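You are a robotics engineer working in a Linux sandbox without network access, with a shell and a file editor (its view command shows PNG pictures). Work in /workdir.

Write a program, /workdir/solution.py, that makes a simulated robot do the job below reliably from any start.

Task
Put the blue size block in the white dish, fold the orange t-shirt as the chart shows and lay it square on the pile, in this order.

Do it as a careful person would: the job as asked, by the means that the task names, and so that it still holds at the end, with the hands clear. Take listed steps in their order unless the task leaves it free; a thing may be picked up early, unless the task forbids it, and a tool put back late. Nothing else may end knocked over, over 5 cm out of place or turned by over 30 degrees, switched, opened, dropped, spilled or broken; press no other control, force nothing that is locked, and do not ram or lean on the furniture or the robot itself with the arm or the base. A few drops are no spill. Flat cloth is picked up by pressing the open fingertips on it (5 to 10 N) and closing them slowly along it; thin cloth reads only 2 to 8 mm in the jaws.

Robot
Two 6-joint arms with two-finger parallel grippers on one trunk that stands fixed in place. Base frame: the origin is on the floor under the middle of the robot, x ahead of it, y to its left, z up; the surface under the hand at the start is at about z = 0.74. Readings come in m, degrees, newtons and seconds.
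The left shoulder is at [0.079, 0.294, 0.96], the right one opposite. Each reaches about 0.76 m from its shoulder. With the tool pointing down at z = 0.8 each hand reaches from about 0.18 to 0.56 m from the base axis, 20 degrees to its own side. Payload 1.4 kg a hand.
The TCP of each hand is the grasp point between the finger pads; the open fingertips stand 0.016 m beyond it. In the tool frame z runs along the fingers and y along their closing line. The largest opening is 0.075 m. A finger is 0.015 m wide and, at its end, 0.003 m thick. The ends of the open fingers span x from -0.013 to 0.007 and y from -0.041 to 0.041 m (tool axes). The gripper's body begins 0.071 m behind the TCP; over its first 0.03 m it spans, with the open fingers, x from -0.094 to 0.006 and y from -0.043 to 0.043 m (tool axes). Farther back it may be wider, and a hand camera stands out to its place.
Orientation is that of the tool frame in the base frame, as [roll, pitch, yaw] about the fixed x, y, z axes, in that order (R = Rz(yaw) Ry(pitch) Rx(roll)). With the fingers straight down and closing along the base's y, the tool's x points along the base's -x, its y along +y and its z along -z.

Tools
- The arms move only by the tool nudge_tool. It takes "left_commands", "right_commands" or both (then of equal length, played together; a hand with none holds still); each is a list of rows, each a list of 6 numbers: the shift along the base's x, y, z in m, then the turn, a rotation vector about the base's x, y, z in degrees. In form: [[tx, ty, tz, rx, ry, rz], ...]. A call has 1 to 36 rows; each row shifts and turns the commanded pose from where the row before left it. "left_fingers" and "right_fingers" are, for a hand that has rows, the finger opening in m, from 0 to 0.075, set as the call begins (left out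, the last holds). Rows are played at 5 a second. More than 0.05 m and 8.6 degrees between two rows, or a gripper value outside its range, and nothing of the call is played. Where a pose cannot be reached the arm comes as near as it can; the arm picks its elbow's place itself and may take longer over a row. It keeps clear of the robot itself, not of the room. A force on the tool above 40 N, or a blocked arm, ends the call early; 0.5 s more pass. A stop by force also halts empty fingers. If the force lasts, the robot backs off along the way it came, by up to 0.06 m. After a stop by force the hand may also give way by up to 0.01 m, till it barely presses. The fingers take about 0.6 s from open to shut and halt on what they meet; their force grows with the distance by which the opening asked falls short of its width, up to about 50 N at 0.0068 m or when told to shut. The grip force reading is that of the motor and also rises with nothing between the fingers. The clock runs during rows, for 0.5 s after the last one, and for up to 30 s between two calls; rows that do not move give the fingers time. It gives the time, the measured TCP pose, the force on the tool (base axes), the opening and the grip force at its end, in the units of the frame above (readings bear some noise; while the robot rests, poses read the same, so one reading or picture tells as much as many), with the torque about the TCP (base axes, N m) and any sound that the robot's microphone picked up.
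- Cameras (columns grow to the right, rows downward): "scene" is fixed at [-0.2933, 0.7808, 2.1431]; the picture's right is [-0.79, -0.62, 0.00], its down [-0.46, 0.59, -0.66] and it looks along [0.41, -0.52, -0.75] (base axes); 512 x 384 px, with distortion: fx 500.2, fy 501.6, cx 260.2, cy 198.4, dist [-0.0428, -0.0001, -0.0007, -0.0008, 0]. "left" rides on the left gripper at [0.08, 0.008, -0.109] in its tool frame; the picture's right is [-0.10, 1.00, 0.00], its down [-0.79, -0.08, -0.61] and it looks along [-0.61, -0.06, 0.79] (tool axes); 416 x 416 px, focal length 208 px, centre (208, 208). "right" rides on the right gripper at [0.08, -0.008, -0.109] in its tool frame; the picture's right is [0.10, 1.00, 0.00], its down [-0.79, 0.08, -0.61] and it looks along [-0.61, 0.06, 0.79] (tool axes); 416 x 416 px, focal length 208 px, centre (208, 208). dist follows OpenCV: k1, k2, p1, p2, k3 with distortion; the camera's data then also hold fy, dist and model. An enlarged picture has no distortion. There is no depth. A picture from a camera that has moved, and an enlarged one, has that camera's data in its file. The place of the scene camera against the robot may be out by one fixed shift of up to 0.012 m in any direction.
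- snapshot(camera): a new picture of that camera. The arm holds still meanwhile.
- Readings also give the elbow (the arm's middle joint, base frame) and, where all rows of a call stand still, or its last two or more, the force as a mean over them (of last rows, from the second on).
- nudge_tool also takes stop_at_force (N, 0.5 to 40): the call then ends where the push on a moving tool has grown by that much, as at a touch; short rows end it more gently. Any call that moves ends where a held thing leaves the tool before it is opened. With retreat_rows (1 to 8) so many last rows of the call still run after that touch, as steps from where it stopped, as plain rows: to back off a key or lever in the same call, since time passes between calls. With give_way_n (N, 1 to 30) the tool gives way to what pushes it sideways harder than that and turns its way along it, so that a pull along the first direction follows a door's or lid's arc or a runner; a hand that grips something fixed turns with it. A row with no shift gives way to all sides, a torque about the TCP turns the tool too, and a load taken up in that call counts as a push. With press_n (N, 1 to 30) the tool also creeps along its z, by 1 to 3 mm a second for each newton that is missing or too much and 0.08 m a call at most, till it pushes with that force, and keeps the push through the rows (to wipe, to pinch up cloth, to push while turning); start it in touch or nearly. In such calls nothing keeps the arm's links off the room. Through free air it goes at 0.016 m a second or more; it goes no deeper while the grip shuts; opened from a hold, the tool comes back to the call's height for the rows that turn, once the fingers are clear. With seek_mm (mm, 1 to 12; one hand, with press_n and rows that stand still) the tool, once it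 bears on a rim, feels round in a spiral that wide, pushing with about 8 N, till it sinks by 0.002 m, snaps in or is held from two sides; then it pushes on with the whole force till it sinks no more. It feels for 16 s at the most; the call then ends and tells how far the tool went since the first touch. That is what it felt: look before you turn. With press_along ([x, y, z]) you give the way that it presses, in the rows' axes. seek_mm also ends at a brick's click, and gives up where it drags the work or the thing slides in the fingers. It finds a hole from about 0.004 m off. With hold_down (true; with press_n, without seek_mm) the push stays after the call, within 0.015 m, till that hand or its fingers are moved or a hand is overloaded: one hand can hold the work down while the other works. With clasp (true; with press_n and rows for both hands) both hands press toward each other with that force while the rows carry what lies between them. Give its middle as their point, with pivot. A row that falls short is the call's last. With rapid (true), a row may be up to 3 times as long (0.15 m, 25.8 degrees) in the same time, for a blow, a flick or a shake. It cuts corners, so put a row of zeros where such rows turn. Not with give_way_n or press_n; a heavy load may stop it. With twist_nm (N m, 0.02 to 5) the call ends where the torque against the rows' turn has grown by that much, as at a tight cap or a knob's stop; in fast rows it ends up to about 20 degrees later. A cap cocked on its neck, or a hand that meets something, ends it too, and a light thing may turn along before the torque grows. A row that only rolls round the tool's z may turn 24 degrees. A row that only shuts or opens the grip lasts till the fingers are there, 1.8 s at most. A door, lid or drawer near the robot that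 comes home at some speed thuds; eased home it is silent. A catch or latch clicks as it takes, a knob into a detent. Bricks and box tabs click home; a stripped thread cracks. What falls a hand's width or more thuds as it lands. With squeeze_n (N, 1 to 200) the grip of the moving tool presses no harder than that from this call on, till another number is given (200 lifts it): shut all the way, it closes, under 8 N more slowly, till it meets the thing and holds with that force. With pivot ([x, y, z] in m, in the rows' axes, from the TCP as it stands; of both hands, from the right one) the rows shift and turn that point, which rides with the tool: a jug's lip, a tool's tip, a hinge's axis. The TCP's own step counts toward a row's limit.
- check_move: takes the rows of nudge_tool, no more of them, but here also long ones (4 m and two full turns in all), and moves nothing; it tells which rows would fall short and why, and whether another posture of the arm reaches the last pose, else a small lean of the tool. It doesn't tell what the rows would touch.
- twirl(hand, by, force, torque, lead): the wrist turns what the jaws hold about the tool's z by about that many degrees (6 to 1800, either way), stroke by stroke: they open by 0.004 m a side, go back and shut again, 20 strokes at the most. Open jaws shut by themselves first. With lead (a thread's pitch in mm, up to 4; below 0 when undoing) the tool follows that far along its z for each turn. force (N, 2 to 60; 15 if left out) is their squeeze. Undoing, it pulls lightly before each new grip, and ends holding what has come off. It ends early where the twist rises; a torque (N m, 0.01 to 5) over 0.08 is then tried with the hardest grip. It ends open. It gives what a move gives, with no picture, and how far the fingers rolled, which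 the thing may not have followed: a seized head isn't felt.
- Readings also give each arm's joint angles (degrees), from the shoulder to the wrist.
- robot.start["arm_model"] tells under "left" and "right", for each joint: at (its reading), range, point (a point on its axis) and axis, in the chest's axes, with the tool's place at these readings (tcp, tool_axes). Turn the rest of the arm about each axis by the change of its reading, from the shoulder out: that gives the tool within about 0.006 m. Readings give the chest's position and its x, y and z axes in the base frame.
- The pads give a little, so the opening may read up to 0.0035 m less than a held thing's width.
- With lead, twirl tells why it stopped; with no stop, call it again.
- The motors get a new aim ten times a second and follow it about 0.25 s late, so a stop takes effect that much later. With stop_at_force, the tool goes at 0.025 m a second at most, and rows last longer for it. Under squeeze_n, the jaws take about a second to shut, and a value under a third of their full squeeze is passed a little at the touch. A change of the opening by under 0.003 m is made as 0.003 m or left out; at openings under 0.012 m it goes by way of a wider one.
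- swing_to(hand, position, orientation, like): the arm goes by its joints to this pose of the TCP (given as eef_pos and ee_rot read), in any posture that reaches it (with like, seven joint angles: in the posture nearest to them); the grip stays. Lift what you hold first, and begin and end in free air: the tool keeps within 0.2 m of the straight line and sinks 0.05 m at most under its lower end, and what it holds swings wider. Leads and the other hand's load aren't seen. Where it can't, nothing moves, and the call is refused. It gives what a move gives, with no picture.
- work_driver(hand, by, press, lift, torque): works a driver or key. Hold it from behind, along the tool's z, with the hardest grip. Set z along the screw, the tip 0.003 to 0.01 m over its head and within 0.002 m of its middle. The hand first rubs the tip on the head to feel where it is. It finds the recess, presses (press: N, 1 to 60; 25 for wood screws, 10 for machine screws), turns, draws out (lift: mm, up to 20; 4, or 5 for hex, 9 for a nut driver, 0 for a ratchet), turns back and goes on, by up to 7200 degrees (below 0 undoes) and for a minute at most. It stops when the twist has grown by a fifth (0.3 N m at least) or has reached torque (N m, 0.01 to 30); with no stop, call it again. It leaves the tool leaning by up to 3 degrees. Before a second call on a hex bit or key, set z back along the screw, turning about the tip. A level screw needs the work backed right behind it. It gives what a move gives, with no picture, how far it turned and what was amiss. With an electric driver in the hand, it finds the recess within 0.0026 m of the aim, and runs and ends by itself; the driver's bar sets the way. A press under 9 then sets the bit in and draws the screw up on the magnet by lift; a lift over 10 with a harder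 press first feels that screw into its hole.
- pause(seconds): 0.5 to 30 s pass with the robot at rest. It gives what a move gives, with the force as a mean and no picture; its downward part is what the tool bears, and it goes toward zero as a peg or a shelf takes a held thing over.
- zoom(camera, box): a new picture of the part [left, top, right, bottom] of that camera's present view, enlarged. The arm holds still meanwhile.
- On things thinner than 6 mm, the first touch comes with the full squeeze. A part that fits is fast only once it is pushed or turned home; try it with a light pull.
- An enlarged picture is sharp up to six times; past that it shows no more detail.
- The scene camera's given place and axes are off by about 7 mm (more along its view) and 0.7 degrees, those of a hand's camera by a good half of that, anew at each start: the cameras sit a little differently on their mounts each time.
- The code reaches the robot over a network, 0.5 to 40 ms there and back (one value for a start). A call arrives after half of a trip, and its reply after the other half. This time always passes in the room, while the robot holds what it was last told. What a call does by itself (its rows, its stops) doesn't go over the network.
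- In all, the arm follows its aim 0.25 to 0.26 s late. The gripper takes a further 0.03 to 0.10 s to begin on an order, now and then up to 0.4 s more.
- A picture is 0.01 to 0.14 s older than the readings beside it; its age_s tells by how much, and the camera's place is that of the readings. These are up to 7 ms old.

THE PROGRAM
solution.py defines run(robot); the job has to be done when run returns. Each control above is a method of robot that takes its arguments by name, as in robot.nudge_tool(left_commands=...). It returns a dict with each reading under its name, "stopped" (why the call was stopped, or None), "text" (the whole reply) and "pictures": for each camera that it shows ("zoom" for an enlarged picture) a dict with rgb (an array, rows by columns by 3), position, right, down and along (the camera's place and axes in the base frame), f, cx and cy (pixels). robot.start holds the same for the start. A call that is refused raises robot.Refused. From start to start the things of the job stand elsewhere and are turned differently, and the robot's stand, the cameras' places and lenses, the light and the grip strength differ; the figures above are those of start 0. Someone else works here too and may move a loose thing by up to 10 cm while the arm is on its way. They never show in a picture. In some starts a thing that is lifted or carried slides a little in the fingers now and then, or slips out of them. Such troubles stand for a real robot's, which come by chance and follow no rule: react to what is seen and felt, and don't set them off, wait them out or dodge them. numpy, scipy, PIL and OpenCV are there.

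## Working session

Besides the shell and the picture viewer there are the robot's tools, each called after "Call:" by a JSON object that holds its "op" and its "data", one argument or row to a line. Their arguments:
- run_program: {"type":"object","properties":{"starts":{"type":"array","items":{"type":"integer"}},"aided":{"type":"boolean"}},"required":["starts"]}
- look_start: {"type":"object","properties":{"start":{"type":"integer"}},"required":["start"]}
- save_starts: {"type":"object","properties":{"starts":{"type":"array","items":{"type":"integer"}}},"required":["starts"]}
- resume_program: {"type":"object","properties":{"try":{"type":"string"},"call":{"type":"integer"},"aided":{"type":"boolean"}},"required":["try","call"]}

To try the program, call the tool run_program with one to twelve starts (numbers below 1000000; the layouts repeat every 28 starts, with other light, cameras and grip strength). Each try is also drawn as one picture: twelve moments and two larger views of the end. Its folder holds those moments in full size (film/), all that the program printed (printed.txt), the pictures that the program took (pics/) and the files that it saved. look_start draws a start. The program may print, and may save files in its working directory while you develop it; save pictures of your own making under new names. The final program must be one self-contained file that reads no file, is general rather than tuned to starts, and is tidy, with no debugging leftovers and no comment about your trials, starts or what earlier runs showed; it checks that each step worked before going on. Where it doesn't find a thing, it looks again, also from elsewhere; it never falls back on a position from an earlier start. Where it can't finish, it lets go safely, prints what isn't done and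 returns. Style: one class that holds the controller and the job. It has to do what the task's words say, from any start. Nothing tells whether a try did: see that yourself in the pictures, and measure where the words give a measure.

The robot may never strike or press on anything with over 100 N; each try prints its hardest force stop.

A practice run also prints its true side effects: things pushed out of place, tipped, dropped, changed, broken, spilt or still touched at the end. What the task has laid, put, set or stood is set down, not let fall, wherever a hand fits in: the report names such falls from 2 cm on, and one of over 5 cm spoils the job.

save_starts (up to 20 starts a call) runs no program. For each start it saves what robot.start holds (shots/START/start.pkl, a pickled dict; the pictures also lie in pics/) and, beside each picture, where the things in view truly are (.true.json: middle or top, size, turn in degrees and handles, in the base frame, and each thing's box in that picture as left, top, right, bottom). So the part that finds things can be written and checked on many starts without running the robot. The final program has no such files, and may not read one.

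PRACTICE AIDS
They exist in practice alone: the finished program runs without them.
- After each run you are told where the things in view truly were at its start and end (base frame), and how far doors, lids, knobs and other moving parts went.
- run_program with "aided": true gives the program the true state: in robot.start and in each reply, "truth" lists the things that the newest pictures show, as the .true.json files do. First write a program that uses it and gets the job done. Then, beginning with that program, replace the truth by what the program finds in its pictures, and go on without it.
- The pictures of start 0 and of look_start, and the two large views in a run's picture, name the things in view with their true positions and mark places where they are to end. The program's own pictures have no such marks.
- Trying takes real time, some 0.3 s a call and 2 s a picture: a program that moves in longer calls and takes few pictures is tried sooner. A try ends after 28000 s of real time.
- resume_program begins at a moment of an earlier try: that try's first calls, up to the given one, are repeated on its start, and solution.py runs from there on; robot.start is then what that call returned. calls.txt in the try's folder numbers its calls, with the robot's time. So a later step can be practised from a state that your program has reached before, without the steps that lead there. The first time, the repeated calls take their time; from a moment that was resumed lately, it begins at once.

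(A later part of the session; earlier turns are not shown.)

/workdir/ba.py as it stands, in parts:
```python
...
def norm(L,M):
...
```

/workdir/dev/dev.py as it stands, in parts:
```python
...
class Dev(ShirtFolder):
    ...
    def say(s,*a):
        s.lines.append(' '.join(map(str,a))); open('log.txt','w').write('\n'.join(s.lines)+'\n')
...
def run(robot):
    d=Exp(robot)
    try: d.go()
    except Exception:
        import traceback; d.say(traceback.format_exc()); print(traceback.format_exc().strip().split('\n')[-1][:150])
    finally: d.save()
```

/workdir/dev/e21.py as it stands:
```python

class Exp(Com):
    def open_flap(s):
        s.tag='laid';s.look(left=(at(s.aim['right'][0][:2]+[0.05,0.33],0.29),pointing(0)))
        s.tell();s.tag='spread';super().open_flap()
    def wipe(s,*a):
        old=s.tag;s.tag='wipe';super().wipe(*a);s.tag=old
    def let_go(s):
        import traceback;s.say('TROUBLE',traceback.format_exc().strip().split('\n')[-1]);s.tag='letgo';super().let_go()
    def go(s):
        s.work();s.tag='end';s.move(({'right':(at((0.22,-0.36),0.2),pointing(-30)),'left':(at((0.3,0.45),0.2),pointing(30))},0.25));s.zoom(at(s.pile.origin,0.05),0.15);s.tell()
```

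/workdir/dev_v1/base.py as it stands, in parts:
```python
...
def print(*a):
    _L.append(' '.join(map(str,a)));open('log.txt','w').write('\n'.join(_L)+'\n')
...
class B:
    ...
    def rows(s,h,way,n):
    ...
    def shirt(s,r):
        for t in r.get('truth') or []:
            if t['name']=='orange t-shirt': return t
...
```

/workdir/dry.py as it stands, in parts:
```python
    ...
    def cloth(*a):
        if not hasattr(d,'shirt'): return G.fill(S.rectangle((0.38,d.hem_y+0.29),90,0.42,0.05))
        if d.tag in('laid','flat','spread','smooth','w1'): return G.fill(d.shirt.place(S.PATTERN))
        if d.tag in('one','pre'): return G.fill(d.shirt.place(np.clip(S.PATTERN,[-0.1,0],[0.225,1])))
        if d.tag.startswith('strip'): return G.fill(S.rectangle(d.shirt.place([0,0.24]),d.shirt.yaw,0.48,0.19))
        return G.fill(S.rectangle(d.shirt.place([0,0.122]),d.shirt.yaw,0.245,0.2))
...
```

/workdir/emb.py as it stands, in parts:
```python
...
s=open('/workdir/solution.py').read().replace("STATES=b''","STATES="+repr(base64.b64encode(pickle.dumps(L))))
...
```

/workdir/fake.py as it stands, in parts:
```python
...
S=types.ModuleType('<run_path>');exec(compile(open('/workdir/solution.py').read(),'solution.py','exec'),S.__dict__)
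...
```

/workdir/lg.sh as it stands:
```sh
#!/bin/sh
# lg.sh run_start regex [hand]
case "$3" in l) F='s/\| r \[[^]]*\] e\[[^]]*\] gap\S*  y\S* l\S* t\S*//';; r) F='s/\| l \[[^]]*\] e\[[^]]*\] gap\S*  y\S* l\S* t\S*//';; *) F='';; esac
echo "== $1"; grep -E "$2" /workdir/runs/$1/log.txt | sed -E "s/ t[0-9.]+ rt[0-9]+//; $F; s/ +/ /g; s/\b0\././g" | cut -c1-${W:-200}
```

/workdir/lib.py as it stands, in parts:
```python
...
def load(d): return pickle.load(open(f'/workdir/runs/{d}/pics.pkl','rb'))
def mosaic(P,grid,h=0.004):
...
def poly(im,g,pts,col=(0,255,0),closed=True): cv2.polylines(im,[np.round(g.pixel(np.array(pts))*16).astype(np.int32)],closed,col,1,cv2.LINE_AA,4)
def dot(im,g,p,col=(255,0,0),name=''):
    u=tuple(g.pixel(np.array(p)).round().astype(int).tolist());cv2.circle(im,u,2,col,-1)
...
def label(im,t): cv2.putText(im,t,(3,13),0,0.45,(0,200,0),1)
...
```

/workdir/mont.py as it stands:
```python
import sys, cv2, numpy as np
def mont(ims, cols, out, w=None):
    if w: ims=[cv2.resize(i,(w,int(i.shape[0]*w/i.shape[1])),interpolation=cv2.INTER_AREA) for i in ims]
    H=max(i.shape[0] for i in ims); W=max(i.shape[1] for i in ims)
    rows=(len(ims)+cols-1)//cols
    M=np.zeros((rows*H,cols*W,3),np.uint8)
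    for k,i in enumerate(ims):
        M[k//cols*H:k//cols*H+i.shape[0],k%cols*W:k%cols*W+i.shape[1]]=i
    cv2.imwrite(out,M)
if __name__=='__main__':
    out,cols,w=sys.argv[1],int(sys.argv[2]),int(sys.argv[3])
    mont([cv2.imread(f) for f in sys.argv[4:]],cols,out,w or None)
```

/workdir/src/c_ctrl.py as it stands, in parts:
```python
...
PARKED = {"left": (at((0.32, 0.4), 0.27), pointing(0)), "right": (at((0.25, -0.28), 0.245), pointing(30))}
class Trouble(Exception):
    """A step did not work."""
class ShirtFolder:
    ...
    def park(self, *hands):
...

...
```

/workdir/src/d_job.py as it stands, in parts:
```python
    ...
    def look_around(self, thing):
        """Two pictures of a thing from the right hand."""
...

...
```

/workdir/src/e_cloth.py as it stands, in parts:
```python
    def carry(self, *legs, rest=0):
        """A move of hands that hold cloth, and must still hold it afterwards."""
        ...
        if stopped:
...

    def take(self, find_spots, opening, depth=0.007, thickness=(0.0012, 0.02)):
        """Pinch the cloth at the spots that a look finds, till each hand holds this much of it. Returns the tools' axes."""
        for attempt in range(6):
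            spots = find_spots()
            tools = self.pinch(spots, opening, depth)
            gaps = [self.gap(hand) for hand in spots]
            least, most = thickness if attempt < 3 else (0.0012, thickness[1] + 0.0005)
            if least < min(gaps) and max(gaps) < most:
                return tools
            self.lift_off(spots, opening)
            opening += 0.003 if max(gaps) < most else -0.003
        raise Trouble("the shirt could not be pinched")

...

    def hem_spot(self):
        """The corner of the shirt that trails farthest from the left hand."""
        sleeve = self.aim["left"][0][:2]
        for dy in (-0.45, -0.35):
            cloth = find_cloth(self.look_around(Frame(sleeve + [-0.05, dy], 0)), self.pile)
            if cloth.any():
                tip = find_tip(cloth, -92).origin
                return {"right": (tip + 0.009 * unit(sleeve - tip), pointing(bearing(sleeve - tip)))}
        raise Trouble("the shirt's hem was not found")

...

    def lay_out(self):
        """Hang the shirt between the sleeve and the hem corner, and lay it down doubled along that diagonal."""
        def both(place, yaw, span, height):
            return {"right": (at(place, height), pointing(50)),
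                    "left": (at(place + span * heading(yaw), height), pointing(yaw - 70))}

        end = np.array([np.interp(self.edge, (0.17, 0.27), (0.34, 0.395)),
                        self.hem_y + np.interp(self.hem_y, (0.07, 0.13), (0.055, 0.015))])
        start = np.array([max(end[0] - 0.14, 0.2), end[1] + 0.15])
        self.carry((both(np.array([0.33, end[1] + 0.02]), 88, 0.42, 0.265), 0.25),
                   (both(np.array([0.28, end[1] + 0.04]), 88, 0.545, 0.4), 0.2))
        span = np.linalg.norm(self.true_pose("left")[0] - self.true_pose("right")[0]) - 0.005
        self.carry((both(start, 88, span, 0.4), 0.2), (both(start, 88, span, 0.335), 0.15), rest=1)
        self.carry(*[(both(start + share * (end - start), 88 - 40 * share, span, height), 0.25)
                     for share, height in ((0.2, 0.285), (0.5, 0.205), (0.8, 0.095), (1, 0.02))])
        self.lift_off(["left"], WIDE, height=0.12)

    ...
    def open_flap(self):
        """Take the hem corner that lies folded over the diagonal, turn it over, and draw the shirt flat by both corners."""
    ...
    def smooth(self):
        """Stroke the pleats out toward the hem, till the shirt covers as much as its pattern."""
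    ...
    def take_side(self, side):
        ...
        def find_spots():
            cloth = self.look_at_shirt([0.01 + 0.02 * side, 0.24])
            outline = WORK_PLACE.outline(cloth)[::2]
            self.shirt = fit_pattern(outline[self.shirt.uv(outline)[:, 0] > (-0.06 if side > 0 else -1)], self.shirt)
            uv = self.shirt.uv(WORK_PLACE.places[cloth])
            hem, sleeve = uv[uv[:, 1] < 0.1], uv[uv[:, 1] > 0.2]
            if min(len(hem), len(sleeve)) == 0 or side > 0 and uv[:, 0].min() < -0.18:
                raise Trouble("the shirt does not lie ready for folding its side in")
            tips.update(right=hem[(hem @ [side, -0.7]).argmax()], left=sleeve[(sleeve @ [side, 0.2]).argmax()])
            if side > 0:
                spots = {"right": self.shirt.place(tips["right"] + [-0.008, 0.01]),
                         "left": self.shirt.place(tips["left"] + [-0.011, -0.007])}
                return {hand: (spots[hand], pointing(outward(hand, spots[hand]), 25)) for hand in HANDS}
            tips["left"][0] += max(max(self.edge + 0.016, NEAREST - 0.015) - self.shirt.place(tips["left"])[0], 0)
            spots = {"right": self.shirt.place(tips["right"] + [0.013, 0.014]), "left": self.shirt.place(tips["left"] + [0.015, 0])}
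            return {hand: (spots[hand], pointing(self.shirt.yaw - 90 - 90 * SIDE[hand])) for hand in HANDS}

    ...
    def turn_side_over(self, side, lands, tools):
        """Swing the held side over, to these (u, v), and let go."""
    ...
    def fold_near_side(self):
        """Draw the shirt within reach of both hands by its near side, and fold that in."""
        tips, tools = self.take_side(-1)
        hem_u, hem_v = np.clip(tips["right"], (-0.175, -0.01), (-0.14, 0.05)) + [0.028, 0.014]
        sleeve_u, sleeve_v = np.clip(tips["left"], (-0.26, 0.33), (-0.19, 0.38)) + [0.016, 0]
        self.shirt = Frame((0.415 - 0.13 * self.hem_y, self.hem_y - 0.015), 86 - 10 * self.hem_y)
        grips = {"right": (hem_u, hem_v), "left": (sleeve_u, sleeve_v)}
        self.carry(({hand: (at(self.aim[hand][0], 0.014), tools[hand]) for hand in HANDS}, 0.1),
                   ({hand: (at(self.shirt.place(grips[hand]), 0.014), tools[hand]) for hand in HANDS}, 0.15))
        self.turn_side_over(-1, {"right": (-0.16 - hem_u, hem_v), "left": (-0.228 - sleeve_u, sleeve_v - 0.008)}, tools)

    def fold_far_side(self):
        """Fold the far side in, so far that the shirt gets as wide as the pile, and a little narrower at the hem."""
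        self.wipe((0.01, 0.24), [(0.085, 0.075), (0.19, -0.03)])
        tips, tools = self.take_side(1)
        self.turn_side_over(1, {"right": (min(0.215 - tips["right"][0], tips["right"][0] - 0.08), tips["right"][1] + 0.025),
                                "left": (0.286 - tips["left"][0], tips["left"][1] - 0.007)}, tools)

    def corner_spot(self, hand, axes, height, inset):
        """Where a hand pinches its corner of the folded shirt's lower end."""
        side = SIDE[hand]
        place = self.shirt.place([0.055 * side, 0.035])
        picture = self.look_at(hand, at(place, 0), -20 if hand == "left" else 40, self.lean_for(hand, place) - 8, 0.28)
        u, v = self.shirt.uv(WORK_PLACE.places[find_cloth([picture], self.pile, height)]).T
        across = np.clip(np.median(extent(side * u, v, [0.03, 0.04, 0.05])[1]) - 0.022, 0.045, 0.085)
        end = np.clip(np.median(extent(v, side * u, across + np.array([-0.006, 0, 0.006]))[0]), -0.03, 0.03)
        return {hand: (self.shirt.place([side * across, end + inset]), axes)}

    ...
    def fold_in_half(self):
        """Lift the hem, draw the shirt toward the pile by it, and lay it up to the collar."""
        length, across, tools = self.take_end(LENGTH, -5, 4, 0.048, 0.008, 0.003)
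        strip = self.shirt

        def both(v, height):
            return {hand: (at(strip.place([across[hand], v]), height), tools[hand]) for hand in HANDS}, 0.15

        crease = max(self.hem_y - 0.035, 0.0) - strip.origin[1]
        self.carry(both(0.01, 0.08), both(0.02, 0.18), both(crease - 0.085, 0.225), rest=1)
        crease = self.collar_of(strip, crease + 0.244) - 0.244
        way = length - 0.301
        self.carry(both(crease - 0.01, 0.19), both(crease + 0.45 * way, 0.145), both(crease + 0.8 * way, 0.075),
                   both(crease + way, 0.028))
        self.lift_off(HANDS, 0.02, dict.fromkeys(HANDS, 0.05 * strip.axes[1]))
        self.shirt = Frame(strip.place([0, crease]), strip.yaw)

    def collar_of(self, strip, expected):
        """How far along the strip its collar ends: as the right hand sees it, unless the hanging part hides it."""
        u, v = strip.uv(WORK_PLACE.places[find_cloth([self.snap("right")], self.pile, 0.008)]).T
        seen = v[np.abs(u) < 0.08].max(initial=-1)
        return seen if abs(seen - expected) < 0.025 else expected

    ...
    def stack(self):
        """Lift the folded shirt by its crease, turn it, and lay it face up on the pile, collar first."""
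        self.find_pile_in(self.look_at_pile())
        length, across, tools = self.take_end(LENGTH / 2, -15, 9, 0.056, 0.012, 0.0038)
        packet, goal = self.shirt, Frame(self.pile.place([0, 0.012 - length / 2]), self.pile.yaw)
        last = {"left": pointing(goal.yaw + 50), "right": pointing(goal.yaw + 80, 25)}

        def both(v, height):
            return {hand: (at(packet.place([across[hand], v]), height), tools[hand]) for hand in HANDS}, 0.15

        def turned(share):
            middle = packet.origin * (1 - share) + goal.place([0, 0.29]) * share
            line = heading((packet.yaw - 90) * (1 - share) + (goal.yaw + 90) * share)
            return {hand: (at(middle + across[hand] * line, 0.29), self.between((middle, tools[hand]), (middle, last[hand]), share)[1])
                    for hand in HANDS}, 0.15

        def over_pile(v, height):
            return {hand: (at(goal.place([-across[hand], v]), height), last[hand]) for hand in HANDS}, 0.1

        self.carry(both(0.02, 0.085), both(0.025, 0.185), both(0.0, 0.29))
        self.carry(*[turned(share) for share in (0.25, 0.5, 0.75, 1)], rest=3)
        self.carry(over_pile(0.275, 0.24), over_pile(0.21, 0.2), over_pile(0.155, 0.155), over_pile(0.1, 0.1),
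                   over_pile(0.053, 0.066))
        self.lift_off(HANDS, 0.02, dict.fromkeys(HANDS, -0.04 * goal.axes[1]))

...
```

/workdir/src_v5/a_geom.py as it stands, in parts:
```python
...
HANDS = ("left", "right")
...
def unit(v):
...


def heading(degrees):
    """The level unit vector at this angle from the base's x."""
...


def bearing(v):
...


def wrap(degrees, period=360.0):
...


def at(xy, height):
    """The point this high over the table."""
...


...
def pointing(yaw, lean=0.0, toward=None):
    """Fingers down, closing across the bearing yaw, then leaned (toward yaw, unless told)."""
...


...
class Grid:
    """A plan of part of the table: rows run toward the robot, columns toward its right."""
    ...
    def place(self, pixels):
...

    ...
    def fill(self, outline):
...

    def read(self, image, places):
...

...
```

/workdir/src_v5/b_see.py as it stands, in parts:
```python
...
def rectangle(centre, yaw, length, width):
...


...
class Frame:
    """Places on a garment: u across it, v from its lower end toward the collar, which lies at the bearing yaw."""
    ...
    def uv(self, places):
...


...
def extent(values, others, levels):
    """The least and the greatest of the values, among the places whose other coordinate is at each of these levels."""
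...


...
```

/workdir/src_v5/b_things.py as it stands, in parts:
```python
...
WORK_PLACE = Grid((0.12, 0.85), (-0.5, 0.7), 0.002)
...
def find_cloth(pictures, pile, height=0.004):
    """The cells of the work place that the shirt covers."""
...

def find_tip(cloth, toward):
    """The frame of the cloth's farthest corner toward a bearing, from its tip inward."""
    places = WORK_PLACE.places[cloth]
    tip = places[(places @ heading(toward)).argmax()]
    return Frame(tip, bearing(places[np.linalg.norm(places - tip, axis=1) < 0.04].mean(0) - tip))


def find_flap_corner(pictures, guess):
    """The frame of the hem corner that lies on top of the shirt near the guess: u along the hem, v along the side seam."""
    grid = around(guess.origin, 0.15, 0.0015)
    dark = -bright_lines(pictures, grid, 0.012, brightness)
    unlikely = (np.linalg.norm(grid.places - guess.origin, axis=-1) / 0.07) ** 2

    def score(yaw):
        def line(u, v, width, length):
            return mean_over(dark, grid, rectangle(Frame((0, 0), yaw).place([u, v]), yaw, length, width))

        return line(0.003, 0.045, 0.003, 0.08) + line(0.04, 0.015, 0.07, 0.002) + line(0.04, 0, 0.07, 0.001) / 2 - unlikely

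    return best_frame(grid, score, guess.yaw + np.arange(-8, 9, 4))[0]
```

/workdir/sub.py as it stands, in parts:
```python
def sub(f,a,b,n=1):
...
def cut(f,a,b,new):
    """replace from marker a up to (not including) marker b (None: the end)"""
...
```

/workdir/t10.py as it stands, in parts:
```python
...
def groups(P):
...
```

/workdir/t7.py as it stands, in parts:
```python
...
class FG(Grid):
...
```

View /workdir/v/a.png

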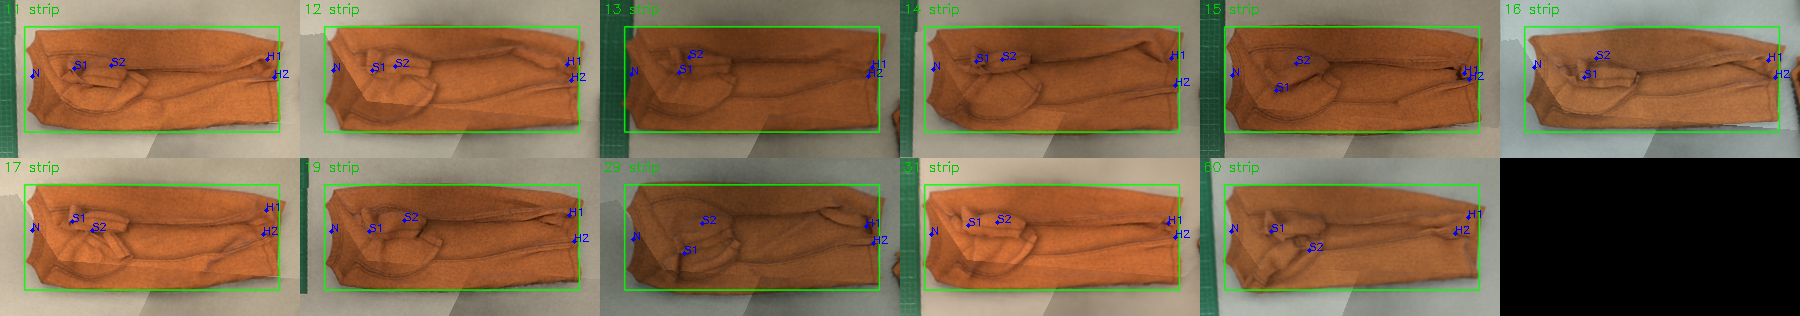

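```bash
cd /workdir && cat > m3.py <<'EOF'
"""m3.py run: strip half widths about the shirt's axis (neck centre -> hem middle), with gaps and tips"""
from lib import *
import re
r=sys.argv[1];lv=[0.03,0.12,0.24,0.34,0.42]
exec(open('t7.py').read().split('ims=[]')[1].split('for a in')[0])
mm=lambda a:(np.array(a)*1000).round().astype(int).tolist();rows=[]
for d in sorted([d[5:-1] for d in glob.glob(f'runs/{r}_start*/')],key=lambda d:int(d.split('start')[1])):
    A=load(d);ST=pickle.load(open(f'runs/{d}/states.pkl','rb'));log=[l.strip() for l in open(f'runs/{d}/log.txt')]
    G=groups([p for p in A if p['tag']=='strip' and p['hand'] in HANDS])
    if not G: continue
    L=[l for l in log if l.startswith(('TIPS','LANDS'))];num=lambda l:mm([float(x) for x in re.findall(r'-?\d+\.\d*',l)][-4:])
    g=[re.findall(r' [lr] (\d+\.\d)',[l for l in log if l.startswith('PINCH '+t)][-1]) for t in('flat','one')]
    P=G[0];st=ST[min(n for n in ST if n>=P[-1]['call'])]['state'];F=Frame(*st['shirt'][1:]);pile=Frame(*st['pile'][1:])
    u,v=F.uv(WORK_PLACE.places[find_cloth(P,pile,0.008)]).T;lo,hi=extent(u,v,lv);N=F.uv(P[-1]['truth']['orange t-shirt']['neck'])
    rows.append(np.r_[lo,hi,N]);print(d[9:],mm(-lo),mm(hi),'N',mm(N),'tips',num(L[0])[::2],num(L[2])[::2],'gaps',*g[0],*g[1],'v',mm([v.min(),v.max()]))
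print('mean',mm(np.mean(rows,0)),'sd',mm(np.std(rows,0)))
EOF
python3 m3.py 031; python3 t10.py v/a.png 0.0016 4 031_start35:laid,H1,smooth 031_start60:smooth; python3 t9.py v/b.png 4 381 031_start35:tip:right:0 031_start35:H1:left:0 031_start17:collar:right 031_start13:collar:right; python3 -c "
import cv2,numpy as np
a,b=cv2.imread('v/a.png'),cv2.imread('v/b.png');b=cv2.resize(b,(a.shape[1],b.shape[0]*a.shape[1]//b.shape[1]),interpolation=cv2.INTER_AREA);cv2.imwrite('v/a.png',np.r_[a,b])"; W=170 ./lg.sh 031_start35 " H1 " l | head -12
```

```text
11 [75, 79, 87, 85, 76] [89, 103, 103, 105, 102] N [18, 454] tips [-177, -249] [166, 249] gaps 2.9 4.7 4.6 2.9 v [-18, 462]
12 [77, 86, 100, 103, 102] [90, 103, 102, 101, 96] N [12, 469] tips [-178, -256] [171, 239] gaps 2.3 3.0 5.3 2.3 v [-4, 479]
13 [73, 83, 94, 96, 96] [110, 111, 106, 104, 98] N [9, 470] tips [-178, -257] [166, 235] gaps 3.7 3.0 3.9 1.8 v [-6, 481]
14 [83, 91, 105, 105, 91] [105, 104, 99, 92, 85] N [8, 468] tips [-167, -254] [168, 240] gaps 2.3 3.9 3.6 1.8 v [0, 474]
15 [73, 86, 95, 92, 88] [99, 106, 111, 112, 108] N [16, 459] tips [-174, -255] [170, 248] gaps 2.9 3.1 3.1 2.9 v [-13, 470]
16 [70, 79, 83, 83, 78] [82, 99, 105, 99, 92] N [34, 452] tips [-174, -255] [169, 249] gaps 2.8 3.5 4.7 3.2 v [-19, 463]
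17 [72, 88, 101, 99, 90] [84, 94, 97, 99, 98] N [13, 458] tips [-169, -255] [168, 239] gaps 2.4 3.2 4.8 3.0 v [-17, 467]
19 [82, 91, 101, 100, 95] [82, 92, 101, 98, 91] N [10, 466] tips [-171, -257] [168, 234] gaps 2.6 2.9 2.9 2.3 v [-9, 473]
29 [75, 83, 97, 97, 83] [105, 115, 113, 115, 111] N [6, 453] tips [-178, -256] [167, 260] gaps 2.6 3.0 2.2 2.2 v [-19, 463]
31 [81, 84, 93, 95, 89] [85, 97, 101, 101, 93] N [10, 464] tips [-174, -256] [168, 240] gaps 2.6 3.7 3.3 2.2 v [-10, 477]
60 [70, 77, 83, 91, 93] [77, 96, 107, 108, 107] N [23, 456] tips [-177, -235] [167, 246] gaps 3.7 2.5 3.2 2.5 v [-21, 468]
mean [-76, -84, -94, -95, -89, 92, 102, 104, 103, 98, 14, 461] sd [5, 4, 7, 7, 7, 11, 7, 5, 6, 8, 8, 6]
== 031_start35
#77 H1 | l [.366 .372 .868] e[-1 2 -2] gap75.0 y-0 l-0 t0 
#79 H1 | l [.362 .351 .741] e[1 1 8] gap26.0 y-42 l0 t0 
#80 H1 | l [.362 .351 .741] e[1 1 4] gap26.0 y-42 l0 t0 
#81 H1 | l [.362 .351 .741] e[1 1 4] gap1.8 y-42 l0 t0 
PINCH H1 [.026 .003] l 1.8 y-42 l0 t0 F3
#82 H1 | l [.621 .022 .755] e[-3 2 1] gap1.8 y-42 l34 t2 
#83 H1 | l [ .623 -.011 .872] e[ 1 -2 -2] gap39.8 y-43 l42 t3 
```

View /workdir/v/a.png

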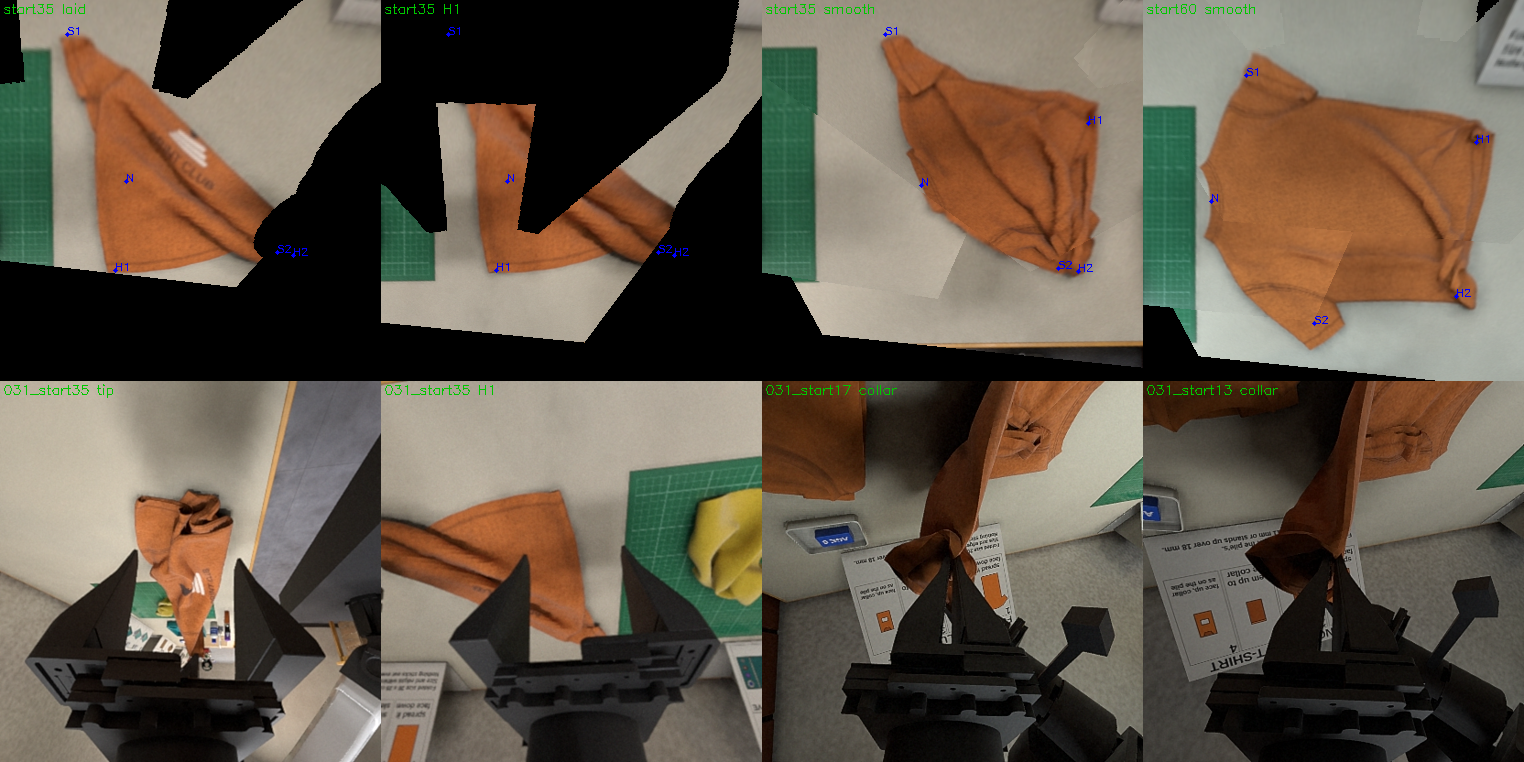

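```bash
cd /workdir && cat > t12.py <<'EOF'
"""t12.py out step cols run[_start].. : trailing end with the pinch spot"""
from lib import *
import re
out,step,cols=sys.argv[1],float(sys.argv[2]),int(sys.argv[3]);ims=[]
for r in sys.argv[4:]:
  for d in sorted(glob.glob(f'runs/{r}' if 'start' in r else f'runs/{r}_*'),key=lambda d:int(d.split('start')[1]) if os.path.isdir(d) else 0):
    if not os.path.exists(d+'/pics.pkl'): continue
    A=load(d[5:]);ST=pickle.load(open(d+'/states.pkl','rb'));P=[p for p in A if p['tag']=='tip'][:2]
    if not P: continue
    c=min(n for n in ST if n>P[-1]['call']);a=ST[c]['state']['aim'];x,y=a['right'][0][:2];s=a['left'][0]
    g=Grid((s[0]-.15,s[0]+.13),(s[1]-.68,s[1]-.36),step);im=mosaic(P,g,0.008);w=a['right'][1][:2,1]*0.024
    poly(im,g,np.array([[x,y]+w,[x,y]-w]));t=P[-1]['truth'].get('orange t-shirt')
    if t:
        for n,q in zip(['H1','H2','S2','S1','N'],t['own_corners']+[t['neck']]): dot(im,g,q,name=n)
    gap=[l for l in open(d+'/log.txt') if l.startswith('PINCH shake')][-1].split('] ')[1].split()[1]
    label(im,f"{d[5:8]}:{d[14:]} {gap} yaw{bearing(ST[c]['state']['cuff'][1]*0+heading(ST[c]['state']['cuff'][2])):.0f}");ims.append(im)
mont(ims,cols,out)
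EOF
python3 t12.py v/a.png 0.00125 6 031 030_start28 030_start32 030_start46 030_start1 030_start3 030_start8; grep -h "laid truth" runs/030_start4/log.txt
```

```text
    laid truth [[0.342, 0.377, 0.746], [0.329, 0.07, 0.742], [0.227, 0.35, 0.745], [0.681, 0.45, 0.767], [0.474, 0.489, 0.744]] 0.58 0.775
```

View /workdir/v/a.png

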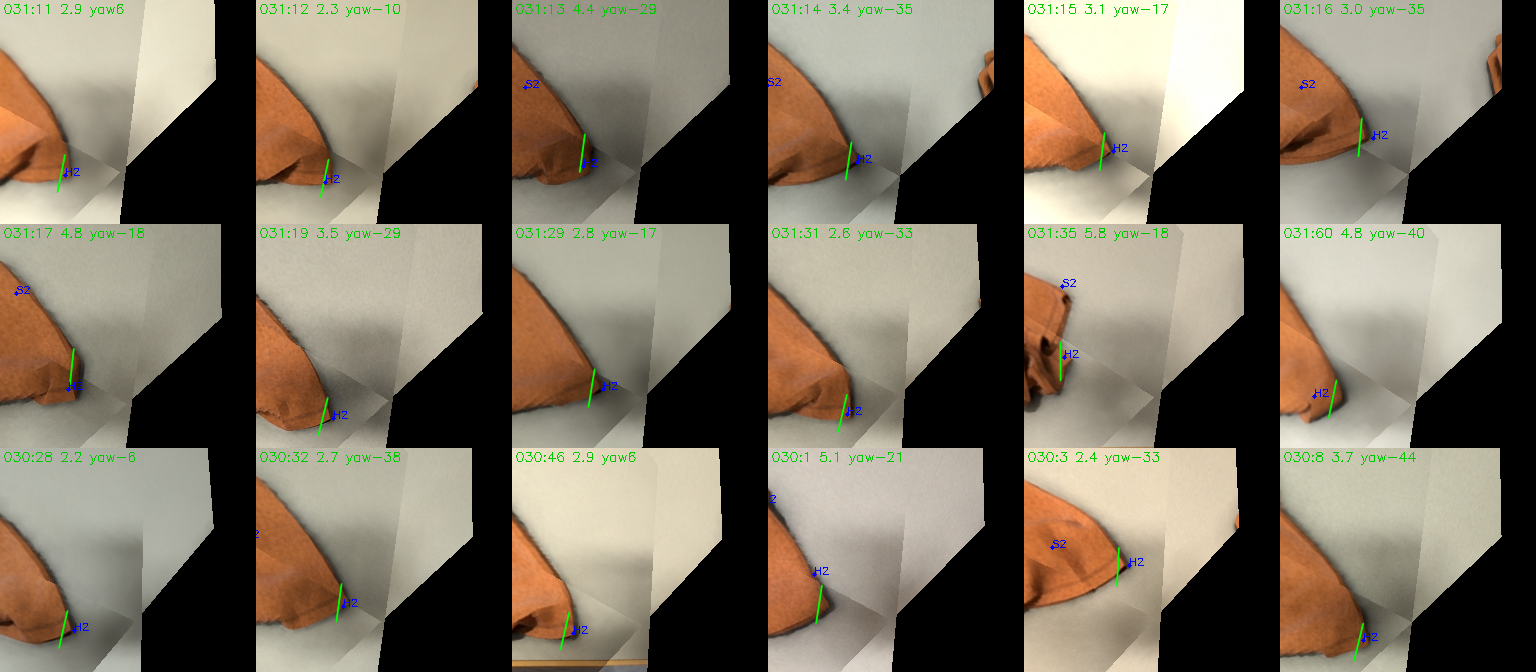

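```bash
cd /workdir && ls runs/031_start35/film/ && W=190 ./lg.sh 031_start35 " shake " l | head -12; W=190 ./lg.sh 031_start17 " shake " l | head -8; grep " shake " runs/031_start35/log.txt | cut -c1-12 | tr '\n' ' '
```

```text
00_0s.png
01_12s.png
02_34s.png
03_54s.png
04_67s.png
05_78s.png
06_91s.png
07_108s.png
08_121s.png
09_145s.png
10_163s.png
11_163s.png
== 031_start35
#57 shake | l [.322 .4 1.009] e[ 2 0 -1] gap75.0 y-0 l3 t1 
#60 shake | l [.339 .145 .741] e[ 1 -2 8] gap35.0 y-18 l0 t-0 
#61 shake | l [.339 .145 .742] e[ 1 -2 7] gap3.2 y-18 l0 t-0 
PINCH shake [.035 .007] l 3.2 y-18 l0 t-0 F5
#62 shake | l [ .38 -.098 1.331] e[-1 2 -4] gap3.2 y-23 l86 t-11 
#63 shake | l [.377 .559 .923] e[-3 -1 -2] gap3.2 y-0 l-0 t-1 
#68 shake | l [.378 .56 .924] e[-2 0 -1] gap3.2 y-0 l0 t-1 
#69 shake | l [.378 .56 .924] e[-2 0 -1] gap3.2 y-0 l0 t-1 
PINCH shake [.048 .007] r 5.8 y90 l15 t-1 F12
== 031_start17
#45 shake | l [.321 .401 1.007] e[ 1 2 -2] gap75.0 y-0 l1 t0 
#48 shake | l [.268 .273 .741] e[2 0 8] gap35.0 y-18 l-6 t-0 
#49 shake | l [.267 .273 .741] e[1 0 8] gap3.6 y-18 l-7 t-0 
PINCH shake [.035 .007] l 3.6 y-18 l-7 t-0 F10
#50 shake | l [ .379 -.097 1.328] e[-1 2 -7] gap3.2 y15 l50 t-74 
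#51 shake | l [.379 .556 .924] e[-1 -4 -1] gap3.2 y0 l-0 t-0 
#56 shake | l [.378 .557 .924] e[-2 -3 -1] gap3.2 y0 l-0 t-0 
#57 t85.3 rt #60 t91.2 rt #61 t92.4 rt PINCH shake  #62 t99.9 rt #63 t105.2 r #68 t113.1 r #69 t114.2 r PINCH shake  
```

```bash
cd /workdir && python3 t11.py v/a.png 0.0014 6 031:packet && cat > t13.py <<'EOF'
"""t13.py out step cols run.. : final views in the true pile frame"""
from lib import *
out,step,cols=sys.argv[1],float(sys.argv[2]),int(sys.argv[3]);ims=[]
exec(open('t7.py').read().split('ims=[]')[1].split('for a in')[0])
for r in sys.argv[4:]:
  for d in sorted(glob.glob(f'runs/{r}' if 'start' in r else f'runs/{r}_*'),key=lambda d:int(d.split('start')[1]) if os.path.isdir(d) else 0):
    if not os.path.exists(d+'/pics.pkl'): continue
    A=load(d[5:]);P=[p for p in A if p['tag']=='done' and p['hand']=='right'][-3:]
    if not P: continue
    p=P[-1]['truth']['pile'];F=Frame(p['centre'][:2],wrap(p['yaw']+90,180));g=FG(F,(-.15,.15),(-.16,.17),step);im=mosaic(P,g,0.058)
    poly(im,g,F.place(rectangle((0,0),0,0.215,0.244)));im=np.ascontiguousarray(np.rot90(im,-1));label(im,d[14:]);ims.append(im)
mont(ims,cols,out)
EOF
python3 t13.py v/b.png 0.0012 6 031;python3 -c "
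import cv2,numpy as np
a,b=cv2.imread('v/a.png'),cv2.imread('v/b.png');b=cv2.resize(b,(a.shape[1],b.shape[0]*a.shape[1]//b.shape[1]),interpolation=cv2.INTER_AREA);cv2.imwrite('v/a.png',np.r_[a,b])"
```

```text
(no output)
```

View /workdir/v/a.png

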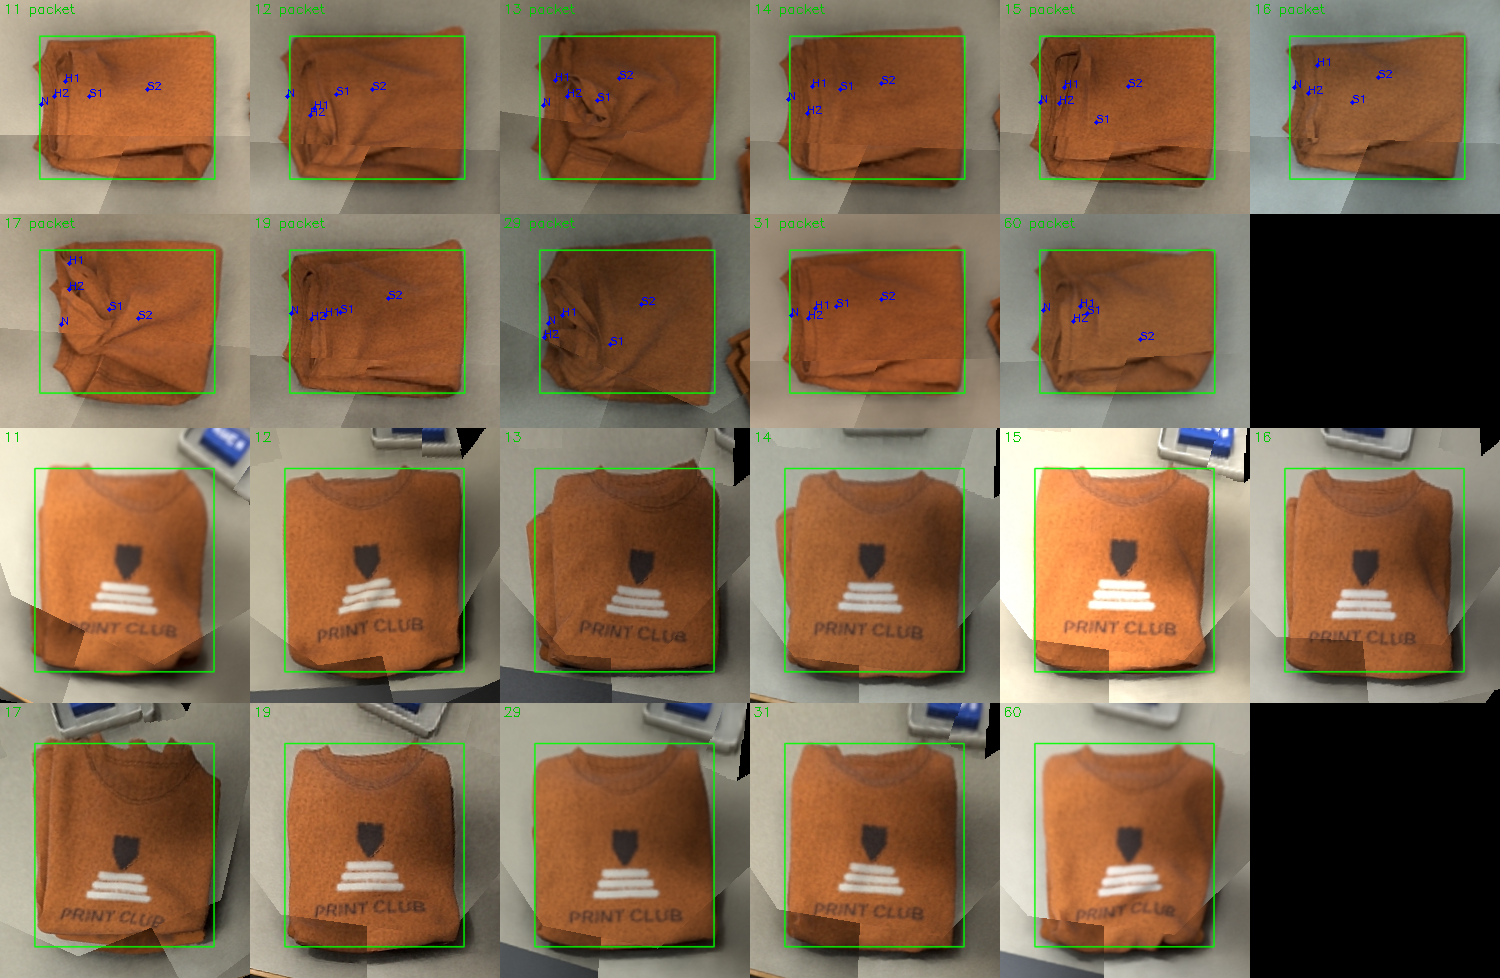

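```bash
cd /workdir && python3 t8.py v/a.png 0.0009 6 031_start13:stripL:left 031_start14:stripL:left 031_start29:stripL:left 031_start17:stripL:left 031_start19:stripL:left 031_start15:stripL:left 031_start13:stripR:right 031_start17:stripR:right 031_start19:stripR:right 2>&1 | tail -1; cat t8.py | head -20; for s in 13 17 29 19; do W=150 ./lg.sh 031_start$s "PINCH strip|^END"; done
```

```text
"""t8.py out step cols run:tag:hand[:half[:h]] views centred where that hand pinched next"""
from lib import *
out,step,cols=sys.argv[1],float(sys.argv[2]),int(sys.argv[3]);ims=[]
for a in sys.argv[4:]:
    r,tag,hand,*o=a.split(':');half=float(o[0]) if o else .08;h=float(o[1]) if len(o)>1 else .005
    for d in sorted(glob.glob(f'runs/{r}' if 'start' in r else f'runs/{r}_*'),key=lambda d:int(d.split('start')[1]) if os.path.isdir(d) else 0):
      if not os.path.exists(d+'/pics.pkl'): continue
      A=load(d[5:]);ST=pickle.load(open(d+'/states.pkl','rb'))
      G=[]
      for p in [p for p in A if p['tag']==tag and p['hand'] in HANDS]:
        if G and p['call']-G[-1][-1]['call']<=3 and len(G[-1])<3: G[-1].append(p)
        else: G.append([p])
      for P in G:
        c=[n for n in sorted(ST) if n>P[-1]['call'] and ST[n]['state']['opening'][hand]==0]
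        if not c or c[0]-P[-1]['call']>6: continue
        st=ST[c[0]]['state'];pl,R=st['aim'][hand];op=ST[max(n for n in ST if n<c[0])]['state']['opening'][hand]
        g=around(pl,half,step);im=mosaic(P,g,h)
        for sg in(1,-1):
            f=pl+sg*R[:,1]*op/2;poly(im,g,[f+R[:,0]*.0075,f-R[:,0]*.0075],(0,255,255),False)
        t=P[-1]['truth'].get('orange t-shirt')
== 031_start13
PINCH strip [.048 .009] l 5.5 y-8 l26 t3 F3
PINCH strip [.048 .009] r 1.8 y5 l31 t6 F6
PINCH strip [.051 .009] r 3.5 y6 l31 t7 F5
END [ .45 -.028] 91.4 .485 [ .073 -.047]
END [ .451 -.02 ] 94.9 .254 [ .087 -.087]
== 031_start17
PINCH strip [.048 .009] l 4.0 y-7 l21 t4 F4
PINCH strip [.048 .009] r 2.6 y3 l30 t6 F3
PINCH strip [.051 .009] r 6.0 y4 l29 t10 F5
END [ .438 -.05 ] 89.6 .478 [ .062 -.047]
END [ .41 -.01] 90.2 .228 [ .087 -.082]
== 031_start29
PINCH strip [.048 .009] l 3.0 y-7 l14 t4 F14
PINCH strip [.051 .009] l 2.8 y-6 l15 t4 F4
PINCH strip [.054 .009] l 2.8 y-7 l18 t3 F5
PINCH strip [.057 .009] l 3.8 y-7 l19 t4 F14
PINCH strip [.048 .009] r 4.8 y0 l17 t6 F7
END [.441 .004] 88.4 .478 [ .084 -.072]
END [ .438 -.011] 83.5 .245 [ .087 -.087]
== 031_start19
PINCH strip [.048 .009] l 4.3 y-6 l19 t4 F4
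PINCH strip [.048 .009] r 3.5 y2 l20 t6 F6
END [ .436 -.024] 90.0 .48 [ .064 -.06 ]
END [ .435 -.009] 88.4 .254 [ .086 -.08 ]
```

View /workdir/v/a.png

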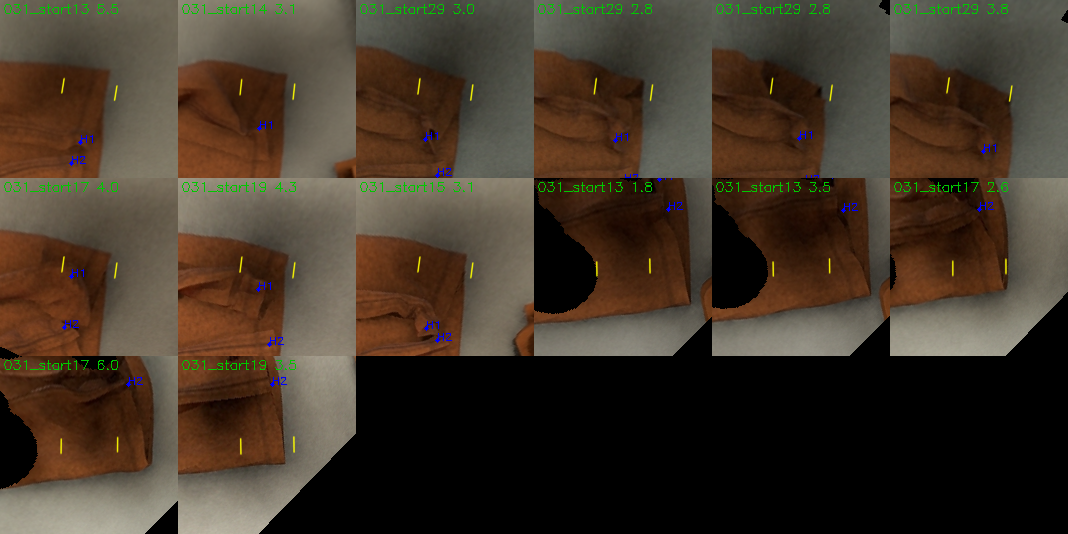

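```bash
cd /workdir && cp -r src src_v6 && cat > ed.py <<'EOF'
from sub import *
f='src/e_cloth.py'
cut(f,'    def hem_spot(self','    def lay_out','''    def draw_out(self, first):
        """Hang the shirt from the left hand, which rises by way of a first point, and draw it out on the table."""
        def left(dy, height):
            return {"left": (at((max(0.38, self.edge + 0.14), self.hem_y + dy), height), pointing(0))}, 0.25

        self.carry(({"left": (first, pointing(0)), "right": PARKED["right"]}, 0.25), left(0, 0.535), left(-0.1, 0.595), rest=5)
        self.carry(left(-0.03, 0.535), left(0.09, 0.5), left(0.2, 0.45), left(0.34, 0.35), left(0.56, 0.185))

    def hem_spot(self):
        """The corner that trails farthest from the left hand; where it lies tucked in, the shirt is drawn out anew."""
        sleeve = self.aim["left"][0]
        for least in (0.45, 0.445, 0.435, 0.3):
            cloth = find_cloth(self.look_around(Frame(sleeve[:2] + [-0.05, -0.45], 0)), self.pile)
            tip = find_tip(cloth, -92) if cloth.any() else sleeve[:2]
            way = sleeve[:2] - tip
            if np.linalg.norm(way) > least:
                return {"right": (tip + 0.009 * unit(way), pointing(bearing(way)))}
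            self.draw_out(sleeve + [0, -0.24, 0.28])
        raise Trouble("the shirt's hem was not found")

    def shake_out(self):
        """Take the shirt by a sleeve, draw it out, and take the hem corner that trails."""
        self.park("right")
        self.take(self.sleeve_spot, 0.035)
        self.draw_out(at(self.aim["left"][0], 0.135))
        self.take(self.hem_spot, 0.048, thickness=(0.0022, 0.02))

''')
sub(f,'''        for attempt in range(6):
            spots''','''        for attempt in range(8):
            spots''')
sub(f,'least, most = thickness if attempt < 3 else (0.0012, thickness[1] + 0.0005)','least, most = thickness[0] if attempt < 2 else 0.0012, thickness[1] + 0.00007 * attempt')
sub(f,'self.hem_y - 0.015), 86 - 10','self.hem_y + 0.003), 86 - 10')
sub(f,'(-0.16 - hem_u','(-0.17 - hem_u')
sub(f,'(-0.228 - sleeve_u','(-0.234 - sleeve_u')
sub(f,'tips["right"] + [-0.008, 0.01]','tips["right"] + [-0.011, 0.012]')
cut(f,'        self.turn_side_over(1,','    def corner_spot','''        (hem_u, hem_v), (sleeve_u, sleeve_v) = tips["right"], tips["left"]
        slack = np.interp(self.gap("right"), (0.0018, 0.0024), (0.03, 0))       # of a corner that is held by its very tip
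        self.turn_side_over(1, {"right": (min(0.218 - hem_u, hem_u - 0.08) - slack, hem_v + 0.025),
                                "left": (0.296 - sleeve_u, sleeve_v - 0.007)}, tools)

''')
cut(f,'        across = np.clip(np.median(extent(side','        return {hand: (self.shirt.place([side','''        across = 0.055
        for _ in range(2):
            end = np.clip(np.median(extent(v, side * u, across + np.array([-0.006, 0, 0.006]))[0]), -0.07, 0.03)
            across = np.clip(np.median(extent(side * u, v, end + np.array([0.03, 0.04, 0.05]))[1]) - 0.022, 0.04, 0.09)
''')
sub(f,'0.048, 0.008, 0.003)','0.048, 0.008, 0.00265)')
sub(f,'''        crease = self.collar_of(strip, crease + 0.244) - 0.244
        way = length - 0.301
''','''        nearer = crease + 0.244 - self.collar_of(strip, crease + 0.244)
        crease, way = crease - nearer, length - 0.3 - nearer
''')
sub(f,'abs(seen - expected) < 0.025','-0.045 < seen - expected < 0.025')
sub(f,'[0, 0.012 - length / 2]','[0.002, 0.014 - length / 2]')
cut('src/b_things.py','def find_tip','def find_flap_corner','''def find_tip(cloth, toward):
    """The cloth's farthest place toward a bearing."""
    places = WORK_PLACE.places[cloth]
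    return places[(places @ heading(toward)).argmax()]


''')
open('/workdir/dev/e22.py','w').write(open('/workdir/dev/e21.py').read()+'''    def draw_out(s,f): s.say('DRAW');super().draw_out(f)
''')
open('/workdir/dev/e23.py','w').write(open('/workdir/dev/e22.py').read()+'''    def go(s):
        s.taken={};s.tag='shake';s.take(s.hem_spot, 0.048, thickness=(0.0022, 0.02));s.tag='lay_out';s.lay_out();s.open_flap();s.smooth()
''')
sub('dry.py',"G.fill(S.rectangle((0.38,d.hem_y+0.29),90,0.42,0.05))","G.fill(S.rectangle((0.38,d.hem_y+0.29+0.03*(sum(l=='DRAW' for l in d.lines)<2)),90,0.42,0.05))")
EOF
python3 ed.py && ./mk.sh e22 && V="DRAW|tip|shake" python3 dry.py 7 | cut -c1-150; python3 dry.py 18 5; cat emb.py; ./mk.sh e23; python3 emb.py 031_start35:63
```

```text
7 8 244 edge 0.17 hem 0.0
#22 t39.4 shake | l [0.32 0.4  1.01]  y-0 l3 t1 | r [ 0.25  -0.28   0.985]  y30 l0 t-0  CL n8 467/125/12
#24 t44.0 shake | l [0.337 0.15  0.733]  y-20 l0 t-0 | r [ 0.25  -0.28   0.985]  y30 l0 t-0  CL n10 258/73/21
#25 t45.1 shake | l [0.337 0.15  0.726]  y-20 l0 t-0 | r [ 0.25  -0.28   0.985]  y30 l0 t-0  CL n3 288/73/21
PINCH shake [0.035 0.007] l 4.0 y-20 l0 t-0 F1
DRAW
#26 t51.4 shake | l [ 0.38  -0.1    1.335]  y14 l55 t-76 | r [ 0.25  -0.28   0.985]  y30 l0 t-0  CL n29 150/72/8
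#27 t56.3 shake | l [0.38  0.56  0.925]  y-0 l0 t0 | r [ 0.25  -0.28   0.985]  y30 l0 t-0  CL n22 162/125/10
#28 t58.6 tip | l [0.38  0.56  0.925]  y-0 l0 t0 | r [0.324 0.085 0.903]  y77 l24 t-0  CL n9 214/108/18
#29 t60.3 tip | l [0.38  0.56  0.925]  y-0 l0 t0 | r [0.309 0.095 0.903]  y37 l24 t-0  CL n6 207/100/18
#30 t63.6 shake | l [0.38  0.56  0.925]  y-0 l0 t0 | r [0.355 0.119 0.733]  y87 l7 t-0  CL n14 204/100/12
#31 t64.7 shake | l [0.38  0.56  0.925]  y-0 l0 t0 | r [0.355 0.119 0.726]  y87 l7 t-0  CL n3 222/127/13
PINCH shake [0.048 0.007] r 4.0 y87 l7 t-0 F1
18 10 250 edge 0.27 hem 0.132
#27 t57.3 shake | l [0.41  0.692 0.925]  y-2 l12 t13 | r [ 0.25  -0.28   0.985]  y30 l-0 t0  CL n24 295/125/5
5 7 245 edge 0.157 hem 0.022
"""emb.py run:call ... : embed saved states into solution.py for resume_program"""
import sys,pickle,base64
L=[]
for a in sys.argv[1:]:
    r,c=a.split(':');L.append(pickle.load(open(f'/workdir/runs/{r}/states.pkl','rb'))[int(c)])
s=open('/workdir/solution.py').read().replace("STATES=b''","STATES="+repr(base64.b64encode(pickle.dumps(L))))
open('/workdir/solution.py','w').write(s)
```

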